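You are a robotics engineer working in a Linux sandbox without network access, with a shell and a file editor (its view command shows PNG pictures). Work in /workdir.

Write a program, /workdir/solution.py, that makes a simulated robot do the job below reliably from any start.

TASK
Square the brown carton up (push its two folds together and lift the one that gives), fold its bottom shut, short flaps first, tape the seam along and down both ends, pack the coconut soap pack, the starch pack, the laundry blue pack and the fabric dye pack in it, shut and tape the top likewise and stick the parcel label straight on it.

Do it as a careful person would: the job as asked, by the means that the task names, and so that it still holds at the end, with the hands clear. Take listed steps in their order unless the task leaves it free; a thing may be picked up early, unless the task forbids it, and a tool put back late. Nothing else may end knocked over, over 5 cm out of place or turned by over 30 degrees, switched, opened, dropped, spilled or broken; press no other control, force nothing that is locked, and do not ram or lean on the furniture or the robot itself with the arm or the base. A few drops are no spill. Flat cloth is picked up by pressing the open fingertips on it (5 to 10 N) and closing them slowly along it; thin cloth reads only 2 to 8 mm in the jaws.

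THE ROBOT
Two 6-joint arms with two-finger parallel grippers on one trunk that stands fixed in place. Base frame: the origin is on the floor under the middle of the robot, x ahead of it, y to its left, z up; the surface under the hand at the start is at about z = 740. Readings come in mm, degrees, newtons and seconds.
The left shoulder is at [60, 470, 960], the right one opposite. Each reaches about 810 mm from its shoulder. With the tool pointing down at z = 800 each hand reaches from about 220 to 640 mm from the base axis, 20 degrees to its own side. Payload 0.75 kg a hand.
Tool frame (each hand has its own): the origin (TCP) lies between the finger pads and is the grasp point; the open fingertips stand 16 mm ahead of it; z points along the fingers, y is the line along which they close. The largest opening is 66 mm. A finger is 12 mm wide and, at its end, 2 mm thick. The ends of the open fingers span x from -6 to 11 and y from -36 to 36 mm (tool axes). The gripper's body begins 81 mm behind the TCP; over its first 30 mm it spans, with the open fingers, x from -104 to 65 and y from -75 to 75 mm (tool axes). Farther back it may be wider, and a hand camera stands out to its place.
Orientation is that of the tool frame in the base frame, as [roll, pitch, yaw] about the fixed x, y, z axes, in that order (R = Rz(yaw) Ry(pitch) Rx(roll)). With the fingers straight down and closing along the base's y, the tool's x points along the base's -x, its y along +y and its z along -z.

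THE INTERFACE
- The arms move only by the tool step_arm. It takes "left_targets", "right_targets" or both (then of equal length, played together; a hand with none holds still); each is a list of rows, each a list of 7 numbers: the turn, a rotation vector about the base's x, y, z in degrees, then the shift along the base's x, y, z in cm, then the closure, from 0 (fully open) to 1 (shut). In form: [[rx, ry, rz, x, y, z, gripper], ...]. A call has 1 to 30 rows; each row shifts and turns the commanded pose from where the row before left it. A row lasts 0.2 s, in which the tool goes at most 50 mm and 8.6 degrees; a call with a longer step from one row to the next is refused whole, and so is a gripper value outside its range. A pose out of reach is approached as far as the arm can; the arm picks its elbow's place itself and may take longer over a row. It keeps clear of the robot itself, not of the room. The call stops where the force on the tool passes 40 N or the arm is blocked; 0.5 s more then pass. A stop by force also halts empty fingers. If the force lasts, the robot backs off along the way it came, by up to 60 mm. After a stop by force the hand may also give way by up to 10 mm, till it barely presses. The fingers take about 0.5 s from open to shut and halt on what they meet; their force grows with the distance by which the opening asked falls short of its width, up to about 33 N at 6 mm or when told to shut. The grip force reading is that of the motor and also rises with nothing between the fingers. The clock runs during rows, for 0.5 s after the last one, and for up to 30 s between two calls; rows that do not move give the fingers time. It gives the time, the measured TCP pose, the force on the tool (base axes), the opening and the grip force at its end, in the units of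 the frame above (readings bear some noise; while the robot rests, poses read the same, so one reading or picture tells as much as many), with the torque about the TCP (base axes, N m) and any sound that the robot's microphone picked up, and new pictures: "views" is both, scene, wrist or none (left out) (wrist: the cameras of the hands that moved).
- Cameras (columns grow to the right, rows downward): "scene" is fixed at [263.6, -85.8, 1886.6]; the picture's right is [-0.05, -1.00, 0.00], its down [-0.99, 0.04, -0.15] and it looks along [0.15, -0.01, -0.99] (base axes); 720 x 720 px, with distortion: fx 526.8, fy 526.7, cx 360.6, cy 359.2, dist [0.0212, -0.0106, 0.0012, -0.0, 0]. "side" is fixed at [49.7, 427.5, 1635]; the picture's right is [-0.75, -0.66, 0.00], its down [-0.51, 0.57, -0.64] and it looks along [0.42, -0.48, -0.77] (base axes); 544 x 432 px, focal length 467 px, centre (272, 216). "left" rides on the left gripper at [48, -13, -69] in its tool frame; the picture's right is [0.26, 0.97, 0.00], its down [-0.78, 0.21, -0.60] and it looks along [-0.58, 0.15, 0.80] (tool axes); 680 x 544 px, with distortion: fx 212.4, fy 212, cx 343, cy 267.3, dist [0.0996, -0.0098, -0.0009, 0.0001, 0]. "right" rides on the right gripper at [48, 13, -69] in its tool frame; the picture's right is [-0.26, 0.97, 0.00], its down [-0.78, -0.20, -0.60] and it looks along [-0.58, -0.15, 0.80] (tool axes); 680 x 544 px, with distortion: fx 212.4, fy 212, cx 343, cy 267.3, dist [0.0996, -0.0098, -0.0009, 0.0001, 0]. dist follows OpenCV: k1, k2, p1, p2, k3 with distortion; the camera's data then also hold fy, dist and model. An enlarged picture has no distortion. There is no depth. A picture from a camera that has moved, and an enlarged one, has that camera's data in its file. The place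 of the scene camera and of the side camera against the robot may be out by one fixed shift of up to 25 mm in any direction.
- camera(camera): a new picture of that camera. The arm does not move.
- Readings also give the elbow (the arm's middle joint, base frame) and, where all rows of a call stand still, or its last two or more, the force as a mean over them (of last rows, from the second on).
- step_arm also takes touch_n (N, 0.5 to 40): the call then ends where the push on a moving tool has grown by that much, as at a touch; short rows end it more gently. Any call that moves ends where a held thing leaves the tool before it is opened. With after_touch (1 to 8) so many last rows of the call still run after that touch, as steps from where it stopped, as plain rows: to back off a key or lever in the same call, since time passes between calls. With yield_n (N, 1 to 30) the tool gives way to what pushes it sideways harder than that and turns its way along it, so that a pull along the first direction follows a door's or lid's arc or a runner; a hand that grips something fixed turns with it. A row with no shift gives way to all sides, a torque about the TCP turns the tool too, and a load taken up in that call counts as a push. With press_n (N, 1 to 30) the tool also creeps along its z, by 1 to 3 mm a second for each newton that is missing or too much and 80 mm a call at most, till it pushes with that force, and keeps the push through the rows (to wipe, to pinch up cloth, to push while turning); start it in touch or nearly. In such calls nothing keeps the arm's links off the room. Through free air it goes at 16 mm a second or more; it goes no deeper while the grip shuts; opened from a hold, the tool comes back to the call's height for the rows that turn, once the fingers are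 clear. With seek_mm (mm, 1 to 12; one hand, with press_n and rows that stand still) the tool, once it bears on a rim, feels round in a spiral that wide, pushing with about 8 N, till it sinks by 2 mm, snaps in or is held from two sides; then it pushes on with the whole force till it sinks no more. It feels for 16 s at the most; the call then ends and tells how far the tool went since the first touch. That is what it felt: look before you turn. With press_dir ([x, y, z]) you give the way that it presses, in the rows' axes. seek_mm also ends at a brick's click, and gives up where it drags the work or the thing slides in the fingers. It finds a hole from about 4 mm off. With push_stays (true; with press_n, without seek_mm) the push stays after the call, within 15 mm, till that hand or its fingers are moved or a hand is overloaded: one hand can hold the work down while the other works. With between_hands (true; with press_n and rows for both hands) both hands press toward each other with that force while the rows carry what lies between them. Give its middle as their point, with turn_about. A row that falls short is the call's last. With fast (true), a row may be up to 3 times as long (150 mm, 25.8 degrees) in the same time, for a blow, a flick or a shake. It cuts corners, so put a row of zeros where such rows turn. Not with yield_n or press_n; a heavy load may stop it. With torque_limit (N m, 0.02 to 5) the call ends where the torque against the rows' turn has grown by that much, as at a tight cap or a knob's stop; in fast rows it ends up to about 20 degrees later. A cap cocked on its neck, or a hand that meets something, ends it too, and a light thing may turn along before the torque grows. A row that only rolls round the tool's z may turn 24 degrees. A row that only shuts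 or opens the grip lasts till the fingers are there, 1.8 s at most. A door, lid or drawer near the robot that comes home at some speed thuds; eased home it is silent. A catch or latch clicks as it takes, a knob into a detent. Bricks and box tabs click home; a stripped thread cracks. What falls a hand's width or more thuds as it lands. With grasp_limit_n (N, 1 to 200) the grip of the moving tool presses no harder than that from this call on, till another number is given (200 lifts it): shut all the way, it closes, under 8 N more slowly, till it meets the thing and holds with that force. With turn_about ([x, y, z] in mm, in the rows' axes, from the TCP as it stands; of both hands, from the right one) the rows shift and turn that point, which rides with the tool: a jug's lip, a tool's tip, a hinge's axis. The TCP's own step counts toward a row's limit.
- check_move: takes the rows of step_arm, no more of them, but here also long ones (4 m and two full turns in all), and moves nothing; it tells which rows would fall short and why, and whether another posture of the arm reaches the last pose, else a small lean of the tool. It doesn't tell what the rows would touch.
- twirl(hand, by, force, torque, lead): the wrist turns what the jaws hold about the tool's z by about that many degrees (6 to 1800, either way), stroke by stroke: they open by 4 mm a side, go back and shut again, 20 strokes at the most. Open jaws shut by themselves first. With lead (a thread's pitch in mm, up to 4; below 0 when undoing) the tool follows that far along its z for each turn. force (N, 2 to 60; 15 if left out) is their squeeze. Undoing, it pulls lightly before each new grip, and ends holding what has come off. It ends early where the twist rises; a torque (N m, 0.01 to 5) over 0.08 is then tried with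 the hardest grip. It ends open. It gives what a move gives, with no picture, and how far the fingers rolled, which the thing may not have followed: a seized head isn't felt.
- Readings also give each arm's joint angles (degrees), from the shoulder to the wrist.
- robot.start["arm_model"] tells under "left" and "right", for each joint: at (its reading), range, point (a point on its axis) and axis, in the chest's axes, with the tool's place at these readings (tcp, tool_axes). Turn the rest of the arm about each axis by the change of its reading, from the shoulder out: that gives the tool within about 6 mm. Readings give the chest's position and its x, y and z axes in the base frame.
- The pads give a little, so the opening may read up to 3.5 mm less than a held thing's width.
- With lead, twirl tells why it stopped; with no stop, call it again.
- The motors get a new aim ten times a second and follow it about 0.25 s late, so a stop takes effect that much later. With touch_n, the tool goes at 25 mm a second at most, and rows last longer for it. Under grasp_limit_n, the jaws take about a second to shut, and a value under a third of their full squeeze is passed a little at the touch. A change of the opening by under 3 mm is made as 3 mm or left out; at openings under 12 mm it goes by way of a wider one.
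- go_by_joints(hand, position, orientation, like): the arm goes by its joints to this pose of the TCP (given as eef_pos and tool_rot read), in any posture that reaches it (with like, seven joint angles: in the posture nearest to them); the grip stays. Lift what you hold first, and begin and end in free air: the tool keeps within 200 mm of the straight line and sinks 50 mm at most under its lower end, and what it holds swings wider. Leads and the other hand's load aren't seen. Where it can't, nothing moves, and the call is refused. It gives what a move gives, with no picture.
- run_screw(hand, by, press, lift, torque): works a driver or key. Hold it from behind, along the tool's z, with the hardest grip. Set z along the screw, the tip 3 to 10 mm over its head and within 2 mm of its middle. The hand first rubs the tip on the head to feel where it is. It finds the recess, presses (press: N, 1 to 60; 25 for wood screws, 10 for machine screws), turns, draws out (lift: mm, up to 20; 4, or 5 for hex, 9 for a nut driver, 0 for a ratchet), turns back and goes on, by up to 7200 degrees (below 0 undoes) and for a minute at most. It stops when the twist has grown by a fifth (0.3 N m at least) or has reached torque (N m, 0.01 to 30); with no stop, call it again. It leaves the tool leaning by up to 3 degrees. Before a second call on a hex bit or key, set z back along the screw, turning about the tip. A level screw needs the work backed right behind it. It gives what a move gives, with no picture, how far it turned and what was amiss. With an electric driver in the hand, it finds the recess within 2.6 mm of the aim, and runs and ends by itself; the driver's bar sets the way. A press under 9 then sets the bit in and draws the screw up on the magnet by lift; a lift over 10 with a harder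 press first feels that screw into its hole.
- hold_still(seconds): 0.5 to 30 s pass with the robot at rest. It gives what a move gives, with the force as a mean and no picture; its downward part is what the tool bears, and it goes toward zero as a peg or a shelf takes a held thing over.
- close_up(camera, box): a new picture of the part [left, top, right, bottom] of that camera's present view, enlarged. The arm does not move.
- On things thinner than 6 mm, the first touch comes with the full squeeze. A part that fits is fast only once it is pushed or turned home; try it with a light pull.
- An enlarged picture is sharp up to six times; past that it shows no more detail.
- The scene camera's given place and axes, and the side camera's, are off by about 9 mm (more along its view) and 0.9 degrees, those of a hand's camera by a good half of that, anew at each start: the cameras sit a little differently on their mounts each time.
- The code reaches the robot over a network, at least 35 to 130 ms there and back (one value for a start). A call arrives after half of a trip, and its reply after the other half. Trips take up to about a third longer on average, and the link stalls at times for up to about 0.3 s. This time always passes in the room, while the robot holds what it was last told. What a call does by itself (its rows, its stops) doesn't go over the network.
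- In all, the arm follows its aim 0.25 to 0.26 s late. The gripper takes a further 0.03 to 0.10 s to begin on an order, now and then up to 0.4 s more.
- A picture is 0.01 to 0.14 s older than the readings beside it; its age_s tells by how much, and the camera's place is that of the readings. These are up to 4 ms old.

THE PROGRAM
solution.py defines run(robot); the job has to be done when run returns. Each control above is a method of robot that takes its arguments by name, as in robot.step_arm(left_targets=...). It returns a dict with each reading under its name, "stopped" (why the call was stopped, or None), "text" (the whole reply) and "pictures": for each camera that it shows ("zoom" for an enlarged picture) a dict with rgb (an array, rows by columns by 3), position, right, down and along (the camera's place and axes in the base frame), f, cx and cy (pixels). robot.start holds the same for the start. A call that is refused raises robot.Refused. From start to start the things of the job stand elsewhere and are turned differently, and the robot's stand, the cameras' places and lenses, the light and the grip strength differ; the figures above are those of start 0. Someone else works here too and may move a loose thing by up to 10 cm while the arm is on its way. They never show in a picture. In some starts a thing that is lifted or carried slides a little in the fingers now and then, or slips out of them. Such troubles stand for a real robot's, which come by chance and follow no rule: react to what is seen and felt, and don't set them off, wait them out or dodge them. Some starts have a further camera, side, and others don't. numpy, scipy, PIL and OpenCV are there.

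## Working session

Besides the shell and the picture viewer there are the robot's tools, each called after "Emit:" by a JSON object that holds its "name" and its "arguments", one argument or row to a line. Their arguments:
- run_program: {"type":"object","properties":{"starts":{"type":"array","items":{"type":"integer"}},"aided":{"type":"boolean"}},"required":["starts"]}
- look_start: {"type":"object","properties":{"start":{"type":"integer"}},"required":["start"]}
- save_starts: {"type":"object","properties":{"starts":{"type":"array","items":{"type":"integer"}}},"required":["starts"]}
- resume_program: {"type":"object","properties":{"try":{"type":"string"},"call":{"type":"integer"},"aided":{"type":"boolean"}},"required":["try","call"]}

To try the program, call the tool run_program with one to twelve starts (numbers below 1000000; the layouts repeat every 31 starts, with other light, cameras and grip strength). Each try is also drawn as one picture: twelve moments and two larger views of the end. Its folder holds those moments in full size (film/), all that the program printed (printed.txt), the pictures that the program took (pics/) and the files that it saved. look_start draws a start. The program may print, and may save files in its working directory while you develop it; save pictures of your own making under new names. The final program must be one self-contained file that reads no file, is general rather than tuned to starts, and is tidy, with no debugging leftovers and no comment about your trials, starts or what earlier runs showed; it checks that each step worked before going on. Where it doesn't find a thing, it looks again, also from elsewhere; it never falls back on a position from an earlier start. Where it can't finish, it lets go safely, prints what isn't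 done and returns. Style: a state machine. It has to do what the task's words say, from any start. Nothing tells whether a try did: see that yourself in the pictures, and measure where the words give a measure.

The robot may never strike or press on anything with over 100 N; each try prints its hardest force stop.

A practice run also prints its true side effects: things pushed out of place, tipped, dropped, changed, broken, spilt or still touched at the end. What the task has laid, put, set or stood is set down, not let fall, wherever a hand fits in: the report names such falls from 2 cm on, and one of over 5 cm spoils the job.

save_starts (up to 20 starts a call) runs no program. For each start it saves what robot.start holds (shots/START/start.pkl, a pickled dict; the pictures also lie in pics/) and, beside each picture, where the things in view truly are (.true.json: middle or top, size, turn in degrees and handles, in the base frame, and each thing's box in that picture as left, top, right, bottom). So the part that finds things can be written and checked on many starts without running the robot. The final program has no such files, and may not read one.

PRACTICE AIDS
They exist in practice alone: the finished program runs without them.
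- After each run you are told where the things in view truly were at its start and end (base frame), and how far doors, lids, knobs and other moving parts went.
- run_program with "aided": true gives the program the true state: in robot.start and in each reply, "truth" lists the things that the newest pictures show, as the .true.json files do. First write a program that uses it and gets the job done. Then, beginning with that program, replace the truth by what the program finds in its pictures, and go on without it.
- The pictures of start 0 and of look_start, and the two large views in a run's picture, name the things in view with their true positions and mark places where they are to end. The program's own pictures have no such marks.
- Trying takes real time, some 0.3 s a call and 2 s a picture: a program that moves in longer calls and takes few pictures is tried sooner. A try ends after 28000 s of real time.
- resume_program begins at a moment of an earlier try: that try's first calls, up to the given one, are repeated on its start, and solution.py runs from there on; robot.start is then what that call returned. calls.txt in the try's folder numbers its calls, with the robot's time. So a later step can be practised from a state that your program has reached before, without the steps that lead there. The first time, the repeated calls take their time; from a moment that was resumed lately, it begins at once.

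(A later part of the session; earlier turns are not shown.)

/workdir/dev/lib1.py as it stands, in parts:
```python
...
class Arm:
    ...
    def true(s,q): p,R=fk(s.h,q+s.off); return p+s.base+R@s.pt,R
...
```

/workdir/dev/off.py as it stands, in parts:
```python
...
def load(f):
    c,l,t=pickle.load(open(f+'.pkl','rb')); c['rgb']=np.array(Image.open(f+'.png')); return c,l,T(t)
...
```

```bash
cd /workdir && cat dev/shim.py dev/dry.py dev/off.py dev/x1.py dev/x2.py mk.py show.sh dev/fake.py
```

```text
# ================= dev shim
import pickle, re, time, base64
from PIL import Image
np.set_printoptions(precision=1,suppress=True,linewidth=160)
DRY=False
def log(*a):
    s=re.sub(r'\[ ','[',re.sub(r'  +',' ',' '.join(str(x) for x in a)))
    if DRY: DRYLOG.append(s); return
    with open('log.txt','a') as f: print(s,file=f)
CAL={0:{'left':([0.74,-0.12,-0.33,-0.81,0.89,1.56],[4.85,4.07,-0.92]),'right':([-0.92,0.23,-0.4,1.79,-1.38,-0.37],[-8.46,1.43,0.32])},
 4:{'left':([1.45,0.98,-1.46,-4.44,-2.69,1.37],[-14.58,1.23,-0.88]),'right':([-0.33,0.38,-0.41,0.21,2.49,-1.48],[4.45,1.76,0.08])},
 15:{'left':([-0.13,0.07,-0.28,1.43,2.52,0.66],[9.3,6.28,2.04]),'right':([0.65,0.07,-0.07,-2.56,0.3,2.55],[-1,3.64,-1.36])}}
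SCN={0:263.6,4:-89.0,15:97.6}
def dproj(c,P):
    P=np.atleast_2d(P)-c['position']; d=P@c['along']; return np.stack([c['cx']+c['f']*(P@c['right'])/d,c['cy']+c['f']*(P@c['down'])/d],1)
import io
GL=globals()
class Pk(pickle.Pickler):
    def persistent_id(s,o): return o.__name__ if isinstance(o,type) and GL.get(o.__name__) is o and o.__module__==GL['__name__'] else None
class Upk(pickle.Unpickler):
    def persistent_load(s,n): return GL[n]
def dumps(o): f=io.BytesIO(); Pk(f).dump(o); return f.getvalue()
class DevBody(Body):
    n=0; truth={}; job=None; quiet=False
    def __getstate__(s): return {k:v for k,v in s.__dict__.items() if k not in('robot','reading','states')}
    def call(s,control,**a):
        r=Body.call(s,control,**a); s.n+=1; s.take(r)
        odd={k:v for k,v in r.items() if not k.startswith(('left_','right_','chest','stops so')) and 'allow a turn' not in k and k not in('t','text','pictures','truth') and v}
        if odd: log('  NOTE',str(odd)[:200])
        return r
    def take(s,r):
        if r.get('truth'): s.truth={t['name'].replace('brown carton','c').replace('blue tape ',''):t for t in r['truth']}
    def mark(s,name):
        if DRY: return
        if not hasattr(s,'states'): s.states={}
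        s.states[s.n]=(name,dumps(s.job)); pickle.dump(s.states,open('states.pkl','wb')); log(f'== {name} @{s.n} t{s.reading["t"]:.0f}')
    def play(s,paths):
        try: Body.play(s,paths)
        finally:
            if not DRY and not s.quiet and len(next(iter(paths.values())))>1: log(f"#{s.n}",*[f"{h[0]} p{s.pose(h)[0].round().astype(int)} e{s.miss(h).round().astype(int)} F{vec(*s.reading[h+'_contact_force']).round().astype(int)} g{s.opening(h):.0f}" for h in paths if np.linalg.norm(s.miss(h))>0 ])
    def grip(s,h,c,**k):
        t=s.reading['t']; w=Body.grip(s,h,c,**k); log(f"#{s.n} grip {h[0]} {c:.2f} -> {w} F{s.reading[h+'_gripper_force']} {s.reading['t']-t:.1f}s"); return w
    def swing(s,*a,**k):
        was=s.quiet; s.quiet=True
        try: Body.swing(s,*a,**k)
        finally: s.quiet=was
    def snap(s,name,P=None,mm=200,cam='side'):
        if DRY: return
        if P is None: r=s.call('camera',camera=cam); p=r['pictures'][cam]
        else:
            if cam not in s.cams: cam='scene'
            c=s.cams[cam]; half=c['f']*mm/np.linalg.norm(P-c['position']); u,v=dproj(c,P)[0]; H,W=c['shape'][:2]; hv=half*H/W
            u=np.clip(u,half,W-half); v=np.clip(v,hv,H-hv)
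            r=s.call('close_up',camera=cam,box=[int(x) for x in (u-half,v-hv,u+half,v+hv)]); p=r['pictures']['zoom']
        if name: Image.fromarray(p['rgb']).save(f'p{s.n:03d}_{name}.png')
        s.tell()
    def tell(s):
        t=s.truth
        log('  T',' '.join(f"{k[2:].replace(' bottom','B').replace(' top','T').replace(' flap','').replace(' wall','W').replace('left','l').replace('right','r').replace('front','f').replace('back','b')}{v['now']:.0f}" for k,v in sorted(t.items()) if 'now' in v and abs(v['now'])>4),*[([int(x) for x in t[n]['centre']],t[n].get('yaw'),t[n].get('tilt')) for n in ('c',) if n in t])
class TruthEyes:
    def __init__(s,body): s.body=body
    def see(s,name): s.body.snap(name,vec(420,-60,800),330,cam='scene'); return s.body.truth
    def frame(s):
        t=s.body.truth; c=vec(*t['c']['centre'])
        W=-unit(np.mean([x['axis'] for k,x in t.items() if k.endswith(' wall')],0))
        u=unit(np.mean([vec(*t['c '+k+' flap']['axis'])*g for k,g in (('front top',1),('front bottom',-1),('back top',-1),('back bottom',1)) if 'c '+k+' flap' in t],0))
        u=unit(u-W*(u@W)); return c,u,W,np.cross(u,W)
    def skew(s):
        t=s.body.truth; return np.mean([t[k]['now'] if 'left' in k or 'right' in k else 180-t[k]['now'] for k in t if k.endswith(' wall')])
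    def flat_carton(s):
        t=s.see('flat'); s.gun=t['gun']; return Place(*t['c']['centre'][:2],t['c']['yaw'])
    def free_from(s): return s.gun['centre'][1]+64
    def lying_tube(s):
        t=s.see('tube')
        if s.skew()<70: raise Trouble('not square')
        return Place(*t['c']['centre'][:2],t['c']['yaw']),s.skew()
    def standing_carton(s,face,short,long):
        t=s.see('standing')
        if face=='top': h=wrap(t['c']['yaw']+45,180)-45; K=Place(*t['c']['centre'][:2],t['c']['yaw']); s.K=Place(*K.at(0,-76.75)[:2],h); return s.K
        c,u,w,n=s.frame(); O=c+n*76.75+u*75*cos(s.skew())
        return Place(*O[:2],wrap(atan2(u[1],u[0])+45,180)-45)
    def packing_place(s,S): return Place(390,max(S.centre[1],-30) if s.body.start else -55,-38)
    def pack(s,name):
        t=s.see(None)[name]; P=Place(*t['centre'][:2],t['yaw']); P.top=t['foot_top_z'][1]-TABLE; P.toward=unit((P.centre-SHOULDER['left'])*[1,1,0]); return P
    def label(s):
        t=s.see('label')['parcel label']; P=Place(*t['centre'][:2],t['yaw']+90); P.top=75; return P
    def label_in_hand(s,job):
        b=s.body; b.snap('lab',vec(400,-20,870),130); t=b.truth.get('parcel label'); K=s.K
        if t: log('  L',K.local(vec(*t['centre'])).round(),round(wrap(t['yaw']+90-K.heading,180)),{k:v for k,v in t.items() if k not in('name','centre','yaw','box')})
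    def lying_gun(s):
        t=s.see('gun')['gun']; return Place(*t['handles'][0][:2],t['yaw'])
    def gun_in_hand(s,job,fix=True):
        b=s.body; t=s.see(None)['gun']; a=b.arms['right']; p,R=b.pose('right'); p=p-R@a.point
        H=R.T@(vec(*t['handles'][0])-p); d=R.T@(vec(*t['centre'])-vec(*t['handles'][0])); G=job.gun_axes
        tw=atan2(d[0],d[2]); G=pitch(tw-atan2(G[0,0],G[2,0]))@G; pt=H+G@GUN_ROLLER; log('  inhand',round(90-abs(tw),1),'side',round(atan2(d[1],np.hypot(d[0],d[2]))+10.5,1),'grip',G.T@-H,'pt',pt,'was',a.point)
        if fix: job.gun_axes=G; a.point=pt
def gunlog(job,tag=''):
    b=job.body; b.call('close_up',camera='scene',box=[200,200,520,520]) ; t=b.truth; c,u,w,n=job.eyes.frame(); O=c+n*76.75; K=Place(*O[:2],wrap(atan2(u[1],u[0])+45,180)-45); g=t['gun']
    H,C=K.local(vec(*g['handles'][0])),K.local(vec(*g['centre'])); d=C-H; T=atan2(d[0],-d[2])-10.5
    r=H+vec(235*sin(T)-33*cos(T),d[1]*2.5,-235*cos(T)-33*sin(T)); r[2]-=SEAM_HEIGHT[job.face]
    A=job.carton.local(b.pose('right')[0]); A[2]-=SEAM_HEIGHT[job.face]; gx=b.pose('right')[1]@job.gun_axes[:,0]
    log('  G',tag,'true',r.round(),round(T),'arm',A.round(),round(atan2(gx@job.carton.u,-gx[2])),'K',job.carton.local(K.centre)[:2].round(),round(K.heading-job.carton.heading),'g',b.opening('right'))
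def boot(robot,state):
    if state:
        name,job=state[0],Upk(io.BytesIO(state[1])).load(); b=job.body; b.robot=robot; b.reading=robot.start; return job,name
    b=DevBody(robot); b.take(robot.start); P=robot.start['pictures']; b.start=min(SCN,key=lambda k:abs(SCN[k]-P['scene']['position'][0]))
    b.cams={k:dict({a:v for a,v in P[k].items() if a!='rgb'},shape=P[k]['rgb'].shape) for k in ('scene','side') if k in P}
    job=b.job=DevJob(b,TruthEyes(b))
    for h,a in b.arms.items():
        a.offset,a.shift=map(np.array,CAL[b.start][h]); b.take_over(h,vec(350,-450*SIDE[h],1080),leaning(Y))
    return job,'square'
def drive(robot,state,until=None,first=None):
    job,name=boot(robot,state); step=getattr(job,first or name)
    try:
        while step and step.__name__!=until:
            job.body.mark(step.__name__); step=step()
        if step: job.body.mark(step.__name__)
    except Trouble as e: log('TROUBLE',e); job.body.snap('trouble',vec(400,-30,830),300)
    return job
STATE=None
"""dry run of all motions for all layouts: reach, joint margins, arm-arm clearance, hand-carton clearance"""
import sys; sys.path.insert(0,'.')
import mk
exec(mk.build(sys.argv[1])); DRY=True; DRYLOG=[]
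def segd(a,b,c,d):
    t=np.linspace(0,1,9)[:,None]; P=a+(b-a)*t; Q=c+(d-c)*t; return np.linalg.norm(P[:,None]-Q[None],axis=2).min()
def caps(b,h,q):
    a=b.arms[h]; e,w,R,_=links(h,q); p=w+R[:,2]*HAND; T=lambda *v:p+R@vec(*v)
    C=[(T(0,0,10),T(0,0,-40),10),(T(0,-25,-70),T(0,25,-70),22),(T(0,-58,-100),T(0,58,-100),19),(T(0,0,-110),w,35),(T(-88,0,-115),T(-50,0,-130),22),(T(50,0,-80),T(50,0,-85),17),(w,e,30)]
    if a.weight>4:
        G=R@b.job.gun_axes; g=lambda *v:p+G@(vec(*v)-GUN_GRIP); C+=[(g(-50,0,0),g(65,0,0),20),(g(137,27,0),g(137,27,0),58),(g(235,-33,-15),g(235,-33,15),13)]
    return C
def pts(b,h):
    a=b.arms[h]; p,R=forward(h,a.aim); o=(1-a.grip)*33; P=[]
    if b.held and h=='left': o=b.held[1]/2
    for s in (0,.25,.5,.75): P+=[(x,y*(o+2+37*s),16-97*s) for x in (-6-24*s,11+24*s) for y in (1,-1)]
    P+=[(x,y,z) for x in (-25,0,25) for y in (-75,-40,0,40,75) for z in (-81,-111)]+[(x,y,z) for x,z in ((65,-69),(65,-94),(-101,-96),(-75,-108),(-104,-130),(-90,-150)) for y in (-25,0,25)]+[(x,y,z) for x in (-35,35) for y in (-35,35) for z in (-140,-170,-200)]
    P=p+np.array(P)@R.T
    if a.weight>4:
        G=R@b.job.gun_axes; P=np.r_[P,[p+G@(vec(x+r*cos(k),y+r*sin(k),z)-GUN_GRIP) for x,y,r in ((137,27,53),(235,-33,12),(-55,0,11)) for k in range(0,360,45) for z in (-27,27)]]
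    if b.held and h=='left':
        (l,w,t),B=b.held[0],b.held[2]; P=np.r_[P,[p+R[:,2]*16+R@B@vec(x*l/2,y*w/2,z) for x in (-1,0,1) for y in (-1,1) for z in (PACK_BITE,PACK_BITE-t)]]
    return P
def panels(face,short,long):
    top=SEAM_HEIGHT[face]; L=[]
    for s in (1,-1):
        L+=[(vec(s*111.7,-77,0),Y*154,Z*(top-7)),(vec(-112,s*76.7,0),X*224,Z*(top-3.5)),(vec(s*111.7,-73,top-7),Y*146,76*vec(-s*sin(short),0,cos(short))),(vec(-108,s*76.7,top-3.5),X*216,76*vec(0,-s*sin(long),cos(long)))]
    return L
def clear(P,K,pan):
    Q=np.stack([(P-K.centre)@K.u,(P-K.centre)@K.n,P[:,2]-TABLE],1); m=999
    for o,a,b in pan:
        d=Q-o; m=min(m,np.linalg.norm(d-np.clip(d@a/(a@a),0,1)[:,None]*a-np.clip(d@b/(b@b),0,1)[:,None]*b,axis=1).min()-1.7)
    return m
class DryBody(DevBody):
    held=None; pan=None; swinging=False
    def joints(s,h): return s.arms[h].aim
    def wait(s,t): s.t+=t
    def opening(s,h): return 0
    def grip(s,h,c,**k):
        s.arms[h].grip=c; s.t+=1
        if s.cur=='pack':
            size=PACKS[s.name][0]; R=s.aim(h)[1]; y=unit(R[:,1]); u=unit(np.cross(y,Z)); s.held=(size,size[1],R.T@np.stack([u,y,np.cross(u,y)],1)) if c==1 else None; return size[1]
        return {'stand_up':3,'fetch_gun':22}.get(s.cur,50)
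    def swing(s,*a,**k):
        s.swinging=True; Body.swing(s,*a,**k); s.swinging=False
    def play(s,paths):
        N=len(next(iter(paths.values()))); s.t+=N*.2+.7; s.sounds=['rip','snap']; st=s.stat.setdefault(s.cur+s.job.face[0].upper(),dict(reach=0,marg=999,q5=99,gap=999,low=999,box=999))
        for i in range(N):
            for h,P in paths.items():
                a=s.arms[h]; a.aim,a.grip,a.push=P[i]; q=a.aim
                st['reach']=max(st['reach'],np.linalg.norm(links(h,q)[1]-SHOULDER[h])); st['marg']=min(st['marg'],(q-LOWEST).min(),(HIGHEST-q).min()); st['q5']=min(st['q5'],q[4])
                if s.pan and (s.swinging or s.cur in('pack','fetch_gun','return_gun')):
                    c=clear(pts(s,h),s.K,s.pan)
                    if c<st['box']: st['box']=c; s.where[s.cur]=(h,s.K.local(s.aim(h)[0]).round(),getattr(s,'name',''))
            if i%3==0 or i==N-1:
                A,B=[caps(s,h,s.arms[h].aim) for h in HANDS]
                if len(paths)>1 or 'tape' in s.cur or 'label' in s.cur: st['gap']=min(st['gap'],min(segd(a,b,c,d)-r-r2 for a,b,r in A for c,d,r2 in B))
                st['low']=min(st['low'],*[p[2]-r-(TABLE if p[0]-r>175 else 834) for a,b,r in A[2:7]+B[2:7] for p in (a,b)])
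    def mark(s,n): s.cur=n
class DryEyes:
    def __init__(s,b,L): s.b=b; s.L=L; s.top=None
    def flat_carton(s): return Place(*s.L['c'])
    def lying_tube(s): K=s.flat_carton(); return Place(*K.at(np.interp(K.centre[1],[-70,130],[55,130])-5)[:2],K.heading),83
    def standing_carton(s,face,short,long):
        S=s.top if face=='top' else s.b.job.station; S=Place(*S.centre[:2],S.heading+(TURN if long>40 else 0)); s.b.K=S; s.b.pan=panels(face,short,long) if s.b.cur not in('turn_over','fold_long_flaps','fold_short_flaps','spread_flaps') else None; return S
    def packing_place(s,S): s.top=Place(390,max(S.centre[1],-30) if s.L is not LAY[0] else -55,-38); return s.top
    def lying_gun(s): g=s.L['gun']; return Place(*Place(*g).at(-93.7,-17.3)[:2],g[2])
    def label(s): g=s.L['lab']; P=Place(*g[:2],g[2]+90); P.top=75; return P
    def gun_in_hand(s,j,fix=True):
        j.gun_axes=pitch(-TWIST)@j.gun_axes; s.b.arms['right'].point=j.gun_axes@(GUN_ROLLER-GUN_GRIP)
    def pack(s,name):
        s.b.name=name; g=s.L['packs'][name.split()[-2]]; P=Place(*g); P.top=4+PACKS[name][0][2]; P.toward=unit((P.centre-SHOULDER['left'])*[1,1,0]); return P
    def __getattr__(s,k): return lambda *a,**kw: DRYHOOK[k](s,*a,**kw)
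FIRST='square'; SHOW=None; DRYHOOK={'label_in_hand':lambda *a:0}; TURN=4; TWIST=5
LAY=pickle.load(open('dev/layouts.pkl','rb')); USE=range(31)
if len(sys.argv)>2: exec(sys.argv[2])
ALL={}
for i in USE:
    L=LAY[i]; b=DryBody.__new__(DryBody); b.arms={h:Arm(h) for h in HANDS}; b.t=0; b.stat={}; b.where={}; b.sounds=[]; job=b.job=DevJob(b,DryEyes(b,L))
    for h,a in b.arms.items(): a.aim=a.solve(vec(350,-450*SIDE[h],1080),leaning(Y))
    step=getattr(job,FIRST); job.station=Place(390,-30,-38)
    if FIRST!='square': job.face='top'; job.eyes.packing_place(job.station)
    try:
        while step: b.mark(step.__name__); b.cur=step.__name__; step=step()
    except Trouble as e: print(i,b.cur,job.face,getattr(b,'name',''),e)
    if SHOW: print(i,eval(SHOW),end=' | ')
    for k,v in b.stat.items():
        A=ALL.setdefault(k,{})
        for n,x in v.items():
            if n not in A or (x>A[n][0] if n=='reach' else x<A[n][0]): A[n]=(x,i,b.where.get(k[:-1]))
print('t',b.t)
for k,v in ALL.items(): print(k,*[f'{n} {x:.0f}({i})' for n,(x,i,w) in v.items() if x<999],v['box'][2] if v['box'][0]<15 else '')
"""offline helpers"""
import sys; sys.path.insert(0,'.')
import mk; exec(mk.build('dev/x1.py'))
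import json,glob,time
class FB(Body):
    def __init__(s,reading): s.reading=reading; s.arms={h:Arm(h) for h in HANDS}
def T(t): return {x['name'].replace('brown carton','c').replace('blue tape ',''):x for x in t or []}
def load(f):
    c,l,t=pickle.load(open(f+'.pkl','rb')); c['rgb']=np.array(Image.open(f+'.png')); return c,l,T(t)
def shot(i):
    S=pickle.load(open(f'shots/{i}/start.pkl','rb')); t={}
    for f in glob.glob(f'shots/{i}/pics/*.true.json'): t.update(T(json.load(open(f))['things']))
    return S,t
def draw(view,parts=None,edges=(),k=1):
    im=np.clip(view.rgb*(150/view.grey),0,255); im=(im*(.55+.45*view.free[...,None])+(1-view.free[...,None])*[0,0,50]).astype('u1'); im=cv2.resize(im,None,fx=k,fy=k)
    P=lambda q:tuple(int(v) for v in np.clip((q+.5)*k,-9,9999))
    if parts:
        V=np.concatenate([p for _,p in parts])
        for c in {c for c,_ in parts if c}:
            for q in view.project(between(V,*view.outline(parts,c,6))): cv2.circle(im,P(q),1,(255,0,0),-1)
    for e in edges:
        if e.view is view:
            for q in e.target: cv2.circle(im,P(q),1,(0,255,0),-1)
    return im
def sheet(ims,cols,w,f='v/a.png'):
    ims=[cv2.resize(m,(w,w*m.shape[0]//m.shape[1]),interpolation=cv2.INTER_AREA) for m in ims]; h=max(m.shape[0] for m in ims)
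    o=np.zeros((h*-(-len(ims)//cols),w*cols,3),'u1')
    for i,m in enumerate(ims): o[i//cols*h:i//cols*h+len(m),i%cols*w:i%cols*w+w]=m
    Image.fromarray(o).save(f)
def run8(i):
    S,t=shot(i); b=FB(S); E=Eyes(b); [E.view(c,S['pictures'][c]) for c in ('scene','left','right')]; run=f'runs/008_start{i}'
    c,l,t0=load(run+'/zoom'); b.reading=l; v=E.view('scene',c); K=search([v],lambda K:lying_carton(K,2),Place(450,40,-90),(130,220),range(-48,49,4),10,4)
    ED=[E.sight_flat(v,K)]; L=[]; t.update(t0)
    for h in HANDS:
        for k in range(16):
            c,l,tt=load(f'{run}/{h}{k:02d}'); b.reading=l; v=E.view(h,c); ED.append(E.sight_flat(v,K)); L.append((h,c,l)); t.update(tt)
    e,K2=E.calibrate(K,[e for e in ED if e]); V=[]
    for h,c,l in L+[('scene',*load(run+'/scene')[:2])]: b.reading=l; V.append(E.view(h,c))
    Kt=Place(*t['c']['centre'][:2],t['c']['yaw'])
    conv=lambda p,h=0:Place(*K2.at(*Kt.local(vec(*p))[:2])[:2],h+K2.heading-Kt.heading)
    return E,V,t,conv,K2
class DevJob(Job): pass
def run(robot): drive(robot,STATE)
class DevJob(Job):
    def ends(s):
        b=s.body; K=s.eyes.standing_carton('top',90,90)
        b.swing({'right':Way(K.at(215,-20,130),leaning(K.u,(-K.n,15),(K.u,15)),0.0)}); b.snap('endR',cam='right'); s.park('right')
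        return s.fetch_label
def run(robot): drive(robot,STATE,first='ends')
"""mk.py exp.py [run call]: builds solution.py from src + shim + experiment (+ saved state for a resume)"""
import sys,pickle,base64,glob
def build(exp): return ''.join(open(f).read() for f in sorted(glob.glob('src/*.py'))+['dev/shim.py'])+open(exp).read()
if __name__=='__main__':
    src=build(sys.argv[1])
    if len(sys.argv)>2:
        st=pickle.load(open(glob.glob(f'runs/{sys.argv[2]}*/states.pkl')[0],'rb'))[int(sys.argv[3])]
        src+=f"STATE=pickle.loads(base64.b64decode({base64.b64encode(pickle.dumps(st))!r}))\n"
    open('solution.py','w').write(src)
# show.sh start [cols] [width] : log and montage of the latest run of that start
R=$(ls -d /workdir/runs/*_start$1 | sort | tail -1); date +%T; echo $R; cat $R/log.txt; tail -3 $R/printed.txt | cut -c1-300; python3 /workdir/mont.py /workdir/v/s$1.png ${2:-4} ${3:-400} $R/p[0-9]*.png
"""smoke test of solution.py with a kinematic robot: python3 dev/fake.py [start]"""
import sys,os,pickle,json,runpy,glob,numpy as np
from scipy.spatial.transform import Rotation as Rot
st=int(sys.argv[1]) if len(sys.argv)>1 else 15
os.makedirs('/tmp/fake',exist_ok=True); W='/workdir'; os.chdir('/tmp/fake'); [os.remove(f) for f in glob.glob('*')]
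G=runpy.run_path(W+'/solution.py')
class Robot:
    class Refused(Exception): pass
    def __init__(s):
        s.start=pickle.load(open(f'{W}/shots/{st}/start.pkl','rb')); d={}
        for f in glob.glob(f'{W}/shots/{st}/pics/*.true.json'):
            t=json.load(open(f)); d.update({x['name']:x for x in (t if isinstance(t,list) else t['things'])})
        d.setdefault('blue tape gun',dict(name='blue tape gun',centre=[451,-364,769],yaw=0,handles=[[357,-381,769]]))
        for k,v in d.items():
            if k.endswith(' wall') and 'now' in v: v['now']=85 if 'left' in k or 'right' in k else 95
        s.start['truth']=list(d.values()); s.P={h:(np.array(s.start[h+'_eef_pos']),Rot.from_euler('xyz',s.start[h+'_tool_rot'],degrees=True).as_matrix()) for h in('left','right')}; s.t=0; s.w=3
    def rep(s,pics={}):
        r=dict(t=s.t,stopped=None,text='',pictures=pics,truth=s.start['truth'],heard='rip')
        for h,(p,R) in s.P.items():
            q=G['inverse'](h,p,R); r.update({h+'_eef_pos':list(p),h+'_tool_rot':list(Rot.from_matrix(R).as_euler('xyz',degrees=True)),h+'_joint angles':list(np.insert(q,2,0)),h+'_contact_force':[0,0,0],h+'_wrist_torque':[0,0,0],h+'_grip_width':3 if h=='left' else 22,h+'_gripper_force':0})
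        return r
    def go_by_joints(s,hand,position,orientation,like=None): s.P[hand]=np.array(position),Rot.from_euler('xyz',orientation,degrees=True).as_matrix(); return s.rep()
    def step_arm(s,left_targets=None,right_targets=None,**k):
        json.dumps([left_targets,right_targets,k])
        for h,rows in (('left',left_targets),('right',right_targets)):
            for r in rows or []:
                assert np.linalg.norm(r[:3])<=8.6 and np.linalg.norm(r[3:6])<=5 and 0<=r[6]<=1 and len(rows)<=30
                p,R=s.P[h]; s.P[h]=p+np.array(r[3:6])*10,Rot.from_rotvec(r[:3],degrees=True).as_matrix()@R
        s.t+=.2*len(left_targets or right_targets)+.6; return s.rep()
    def hold_still(s,seconds): s.t+=seconds; return s.rep()
    def camera(s,camera): return s.rep({camera:s.start['pictures'][camera]})
    def close_up(s,camera,box): json.dumps(box); return s.rep({'zoom':s.start['pictures'][camera]})
G['run'](Robot()); L=open('log.txt').read().splitlines() if os.path.exists('log.txt') else []
print(*[l[:150] for l in L if l.startswith(('==','TROU'))],sep='\n')
```

```bash
cd /workdir && ls runs/055_start15 runs/055_start15/pics | head -50; head -c 600 runs/055_start15/calls.txt; echo; tail -5 runs/055_start15/calls.txt; du -sh runs; df -h /workdir | tail -1; python3 -c "
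import json,glob
t=json.load(open('shots/15/pics/000_scene.true.json'))
for x in t['things']: print({k:v for k,v in x.items() if k!='box'})
" | cut -c1-260
```

```text
runs/055_start15:
calls.txt
film
film.png
log.txt
p262_standing.png
p264_endR.png
p266_label.png
p267_standing.png
p276_standing.png
p278_lab.png
p285_lab.png
p288_lab.png
p292_standing.png
p302_lab.png
pics
printed.txt
solution.py
states.pkl

runs/055_start15/pics:
313_zoom.json
313_zoom.png
315_right.json
315_right.png
317_zoom.json
317_zoom.png
318_zoom.json
318_zoom.png
328_zoom.json
328_zoom.png
330_zoom.json
330_zoom.png
338_zoom.json
338_zoom.png
341_zoom.json
341_zoom.png
345_zoom.json
345_zoom.png
356_zoom.json
356_zoom.png
1 1.3 s go_by_joints
2 3.0 s go_by_joints
3 3.1 s close_up
4 6.8 s step_arm
5 8.7 s step_arm
6 10.0 s step_arm
7 12.0 s step_arm
8 14.1 s step_arm
9 15.9 s step_arm
10 19.0 s step_arm
11 22.0 s step_arm
12 26.2 s step_arm
13 28.3 s step_arm
14 32.3 s step_arm
15 35.5 s step_arm
16 39.0 s hold_still
17 44.0 s step_arm
18 46.7 s step_arm
19 50.1 s step_arm
20 50.1 s close_up
21 55.2 s step_arm
22 57.5 s step_arm
23 58.3 s step_arm
24 59.7 s step_arm
25 65.5 s step_arm
26 67.1 s step_arm
27 68.2 s step_arm
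28 70.0 s step_arm
29 72.7 s step_arm
30 72.8 s close_up
31 76.0 s step_arm
32 77.2 s step_
298 648.5 s step_arm
299 649.8 s step_arm
300 651.1 s step_arm
301 654.5 s step_arm
302 654.5 s close_up
824M	runs
/dev/vda        252G  2.6G   79G   4% /
{'name': 'brown carton', 'centre': [446.0, -10.0, 742.0], 'size': [220.0, 101.0, 4.0], 'yaw': -90.0, 'tilt': 0, 'foot_top_z': [740.0, 743.0]}
{'name': 'coconut soap pack', 'centre': [427.0, 347.0, 762.0], 'size': [95.0, 52.0, 36.0], 'yaw': -34.0, 'tilt': 0, 'foot_top_z': [744.0, 780.0]}
{'name': 'brown carton inside', 'top': [401.0, -10.0, 818.0], 'size': [208.0, 138.0], 'yaw': -90.0}
{'name': 'starch pack', 'centre': [377.0, 274.0, 761.0], 'size': [90.0, 50.0, 34.0], 'yaw': -34.0, 'tilt': 0, 'foot_top_z': [744.0, 778.0]}
{'name': 'laundry blue pack', 'centre': [533.0, 274.0, 759.0], 'size': [70.0, 46.0, 30.0], 'yaw': -34.0, 'tilt': 0, 'foot_top_z': [744.0, 774.0]}
{'name': 'fabric dye pack', 'centre': [483.0, 202.0, 758.0], 'size': [80.0, 48.0, 28.0], 'yaw': -34.0, 'tilt': 0, 'foot_top_z': [744.0, 772.0]}
{'name': 'parcel label', 'centre': [420.0, -522.0, 815.0], 'size': [76.0, 114.0, 0.0], 'yaw': -90.0, 'tilt': 0, 'foot_top_z': [814.0, 816.0]}
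{'name': 'brown carton back bottom flap', 'centre': [357.0, -160.0, 751.0], 'handles': [[327.0, -195.0, 751.0]], 'moves': 'turns', 'axis': [0.0, -1.0, 0.0], 'pivot': [395.0, -160.0, 751.0], 'now': 0.0, 'shut_open': [90.0, 0.0]}
{'name': 'brown carton back wall', 'centre': [446.0, -160.0, 751.0], 'moves': 'turns', 'axis': [-1.0, 0.0, 0.0], 'pivot': [446.0, -270.0, 749.0], 'now': 178.0, 'shut_open': [90.0, 0.0]}
{'name': 'brown carton front bottom flap', 'centre': [357.0, -10.0, 742.0], 'handles': [[327.0, 26.0, 742.0]], 'moves': 'turns', 'axis': [0.0, 1.0, 0.0], 'pivot': [395.0, -10.0, 742.0], 'now': 0.0, 'shut_open': [90.0, 0.0]}
{'name': 'brown carton left bottom flap', 'centre': [361.0, 25.0, 748.0], 'handles': [[331.0, 1.0, 749.0]], 'moves': 'turns', 'axis': [0.0, -1.0, 0.03], 'pivot': [399.0, 25.0, 748.0], 'now': 0.0, 'shut_open': [90.0, 0.0]}
{'name': 'goods tray', 'centre': [455.0, 274.0, 745.0], 'size': [190.0, 265.0, 10.0], 'yaw': -124.0, 'tilt': 0, 'foot_top_z': [740.0, 750.0]}
{'name': 'brown carton left wall', 'centre': [446.0, 25.0, 748.0], 'moves': 'turns', 'axis': [-1.0, 0.0, 0.0], 'pivot': [446.0, -50.0, 749.0], 'now': 2.0, 'shut_open': [90.0, 0.0]}
{'name': 'brown carton back top flap', 'centre': [535.0, -160.0, 751.0], 'handles': [[565.0, -160.0, 751.0]], 'moves': 'turns', 'axis': [0.0, 1.0, 0.0], 'pivot': [497.0, -160.0, 751.0], 'now': 0.0, 'shut_open': [90.0, 0.0]}
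{'name': 'brown carton front top flap', 'centre': [535.0, -10.0, 742.0], 'handles': [[565.0, -10.0, 742.0]], 'moves': 'turns', 'axis': [0.0, -1.0, 0.0], 'pivot': [497.0, -10.0, 742.0], 'now': 0.0, 'shut_open': [90.0, 0.0]}
{'name': 'brown carton left top flap', 'centre': [531.0, 25.0, 748.0], 'handles': [[561.0, 25.0, 748.0]], 'moves': 'turns', 'axis': [0.0, 1.0, -0.03], 'pivot': [493.0, 25.0, 748.0], 'now': 0.0, 'shut_open': [90.0, 0.0]}
```

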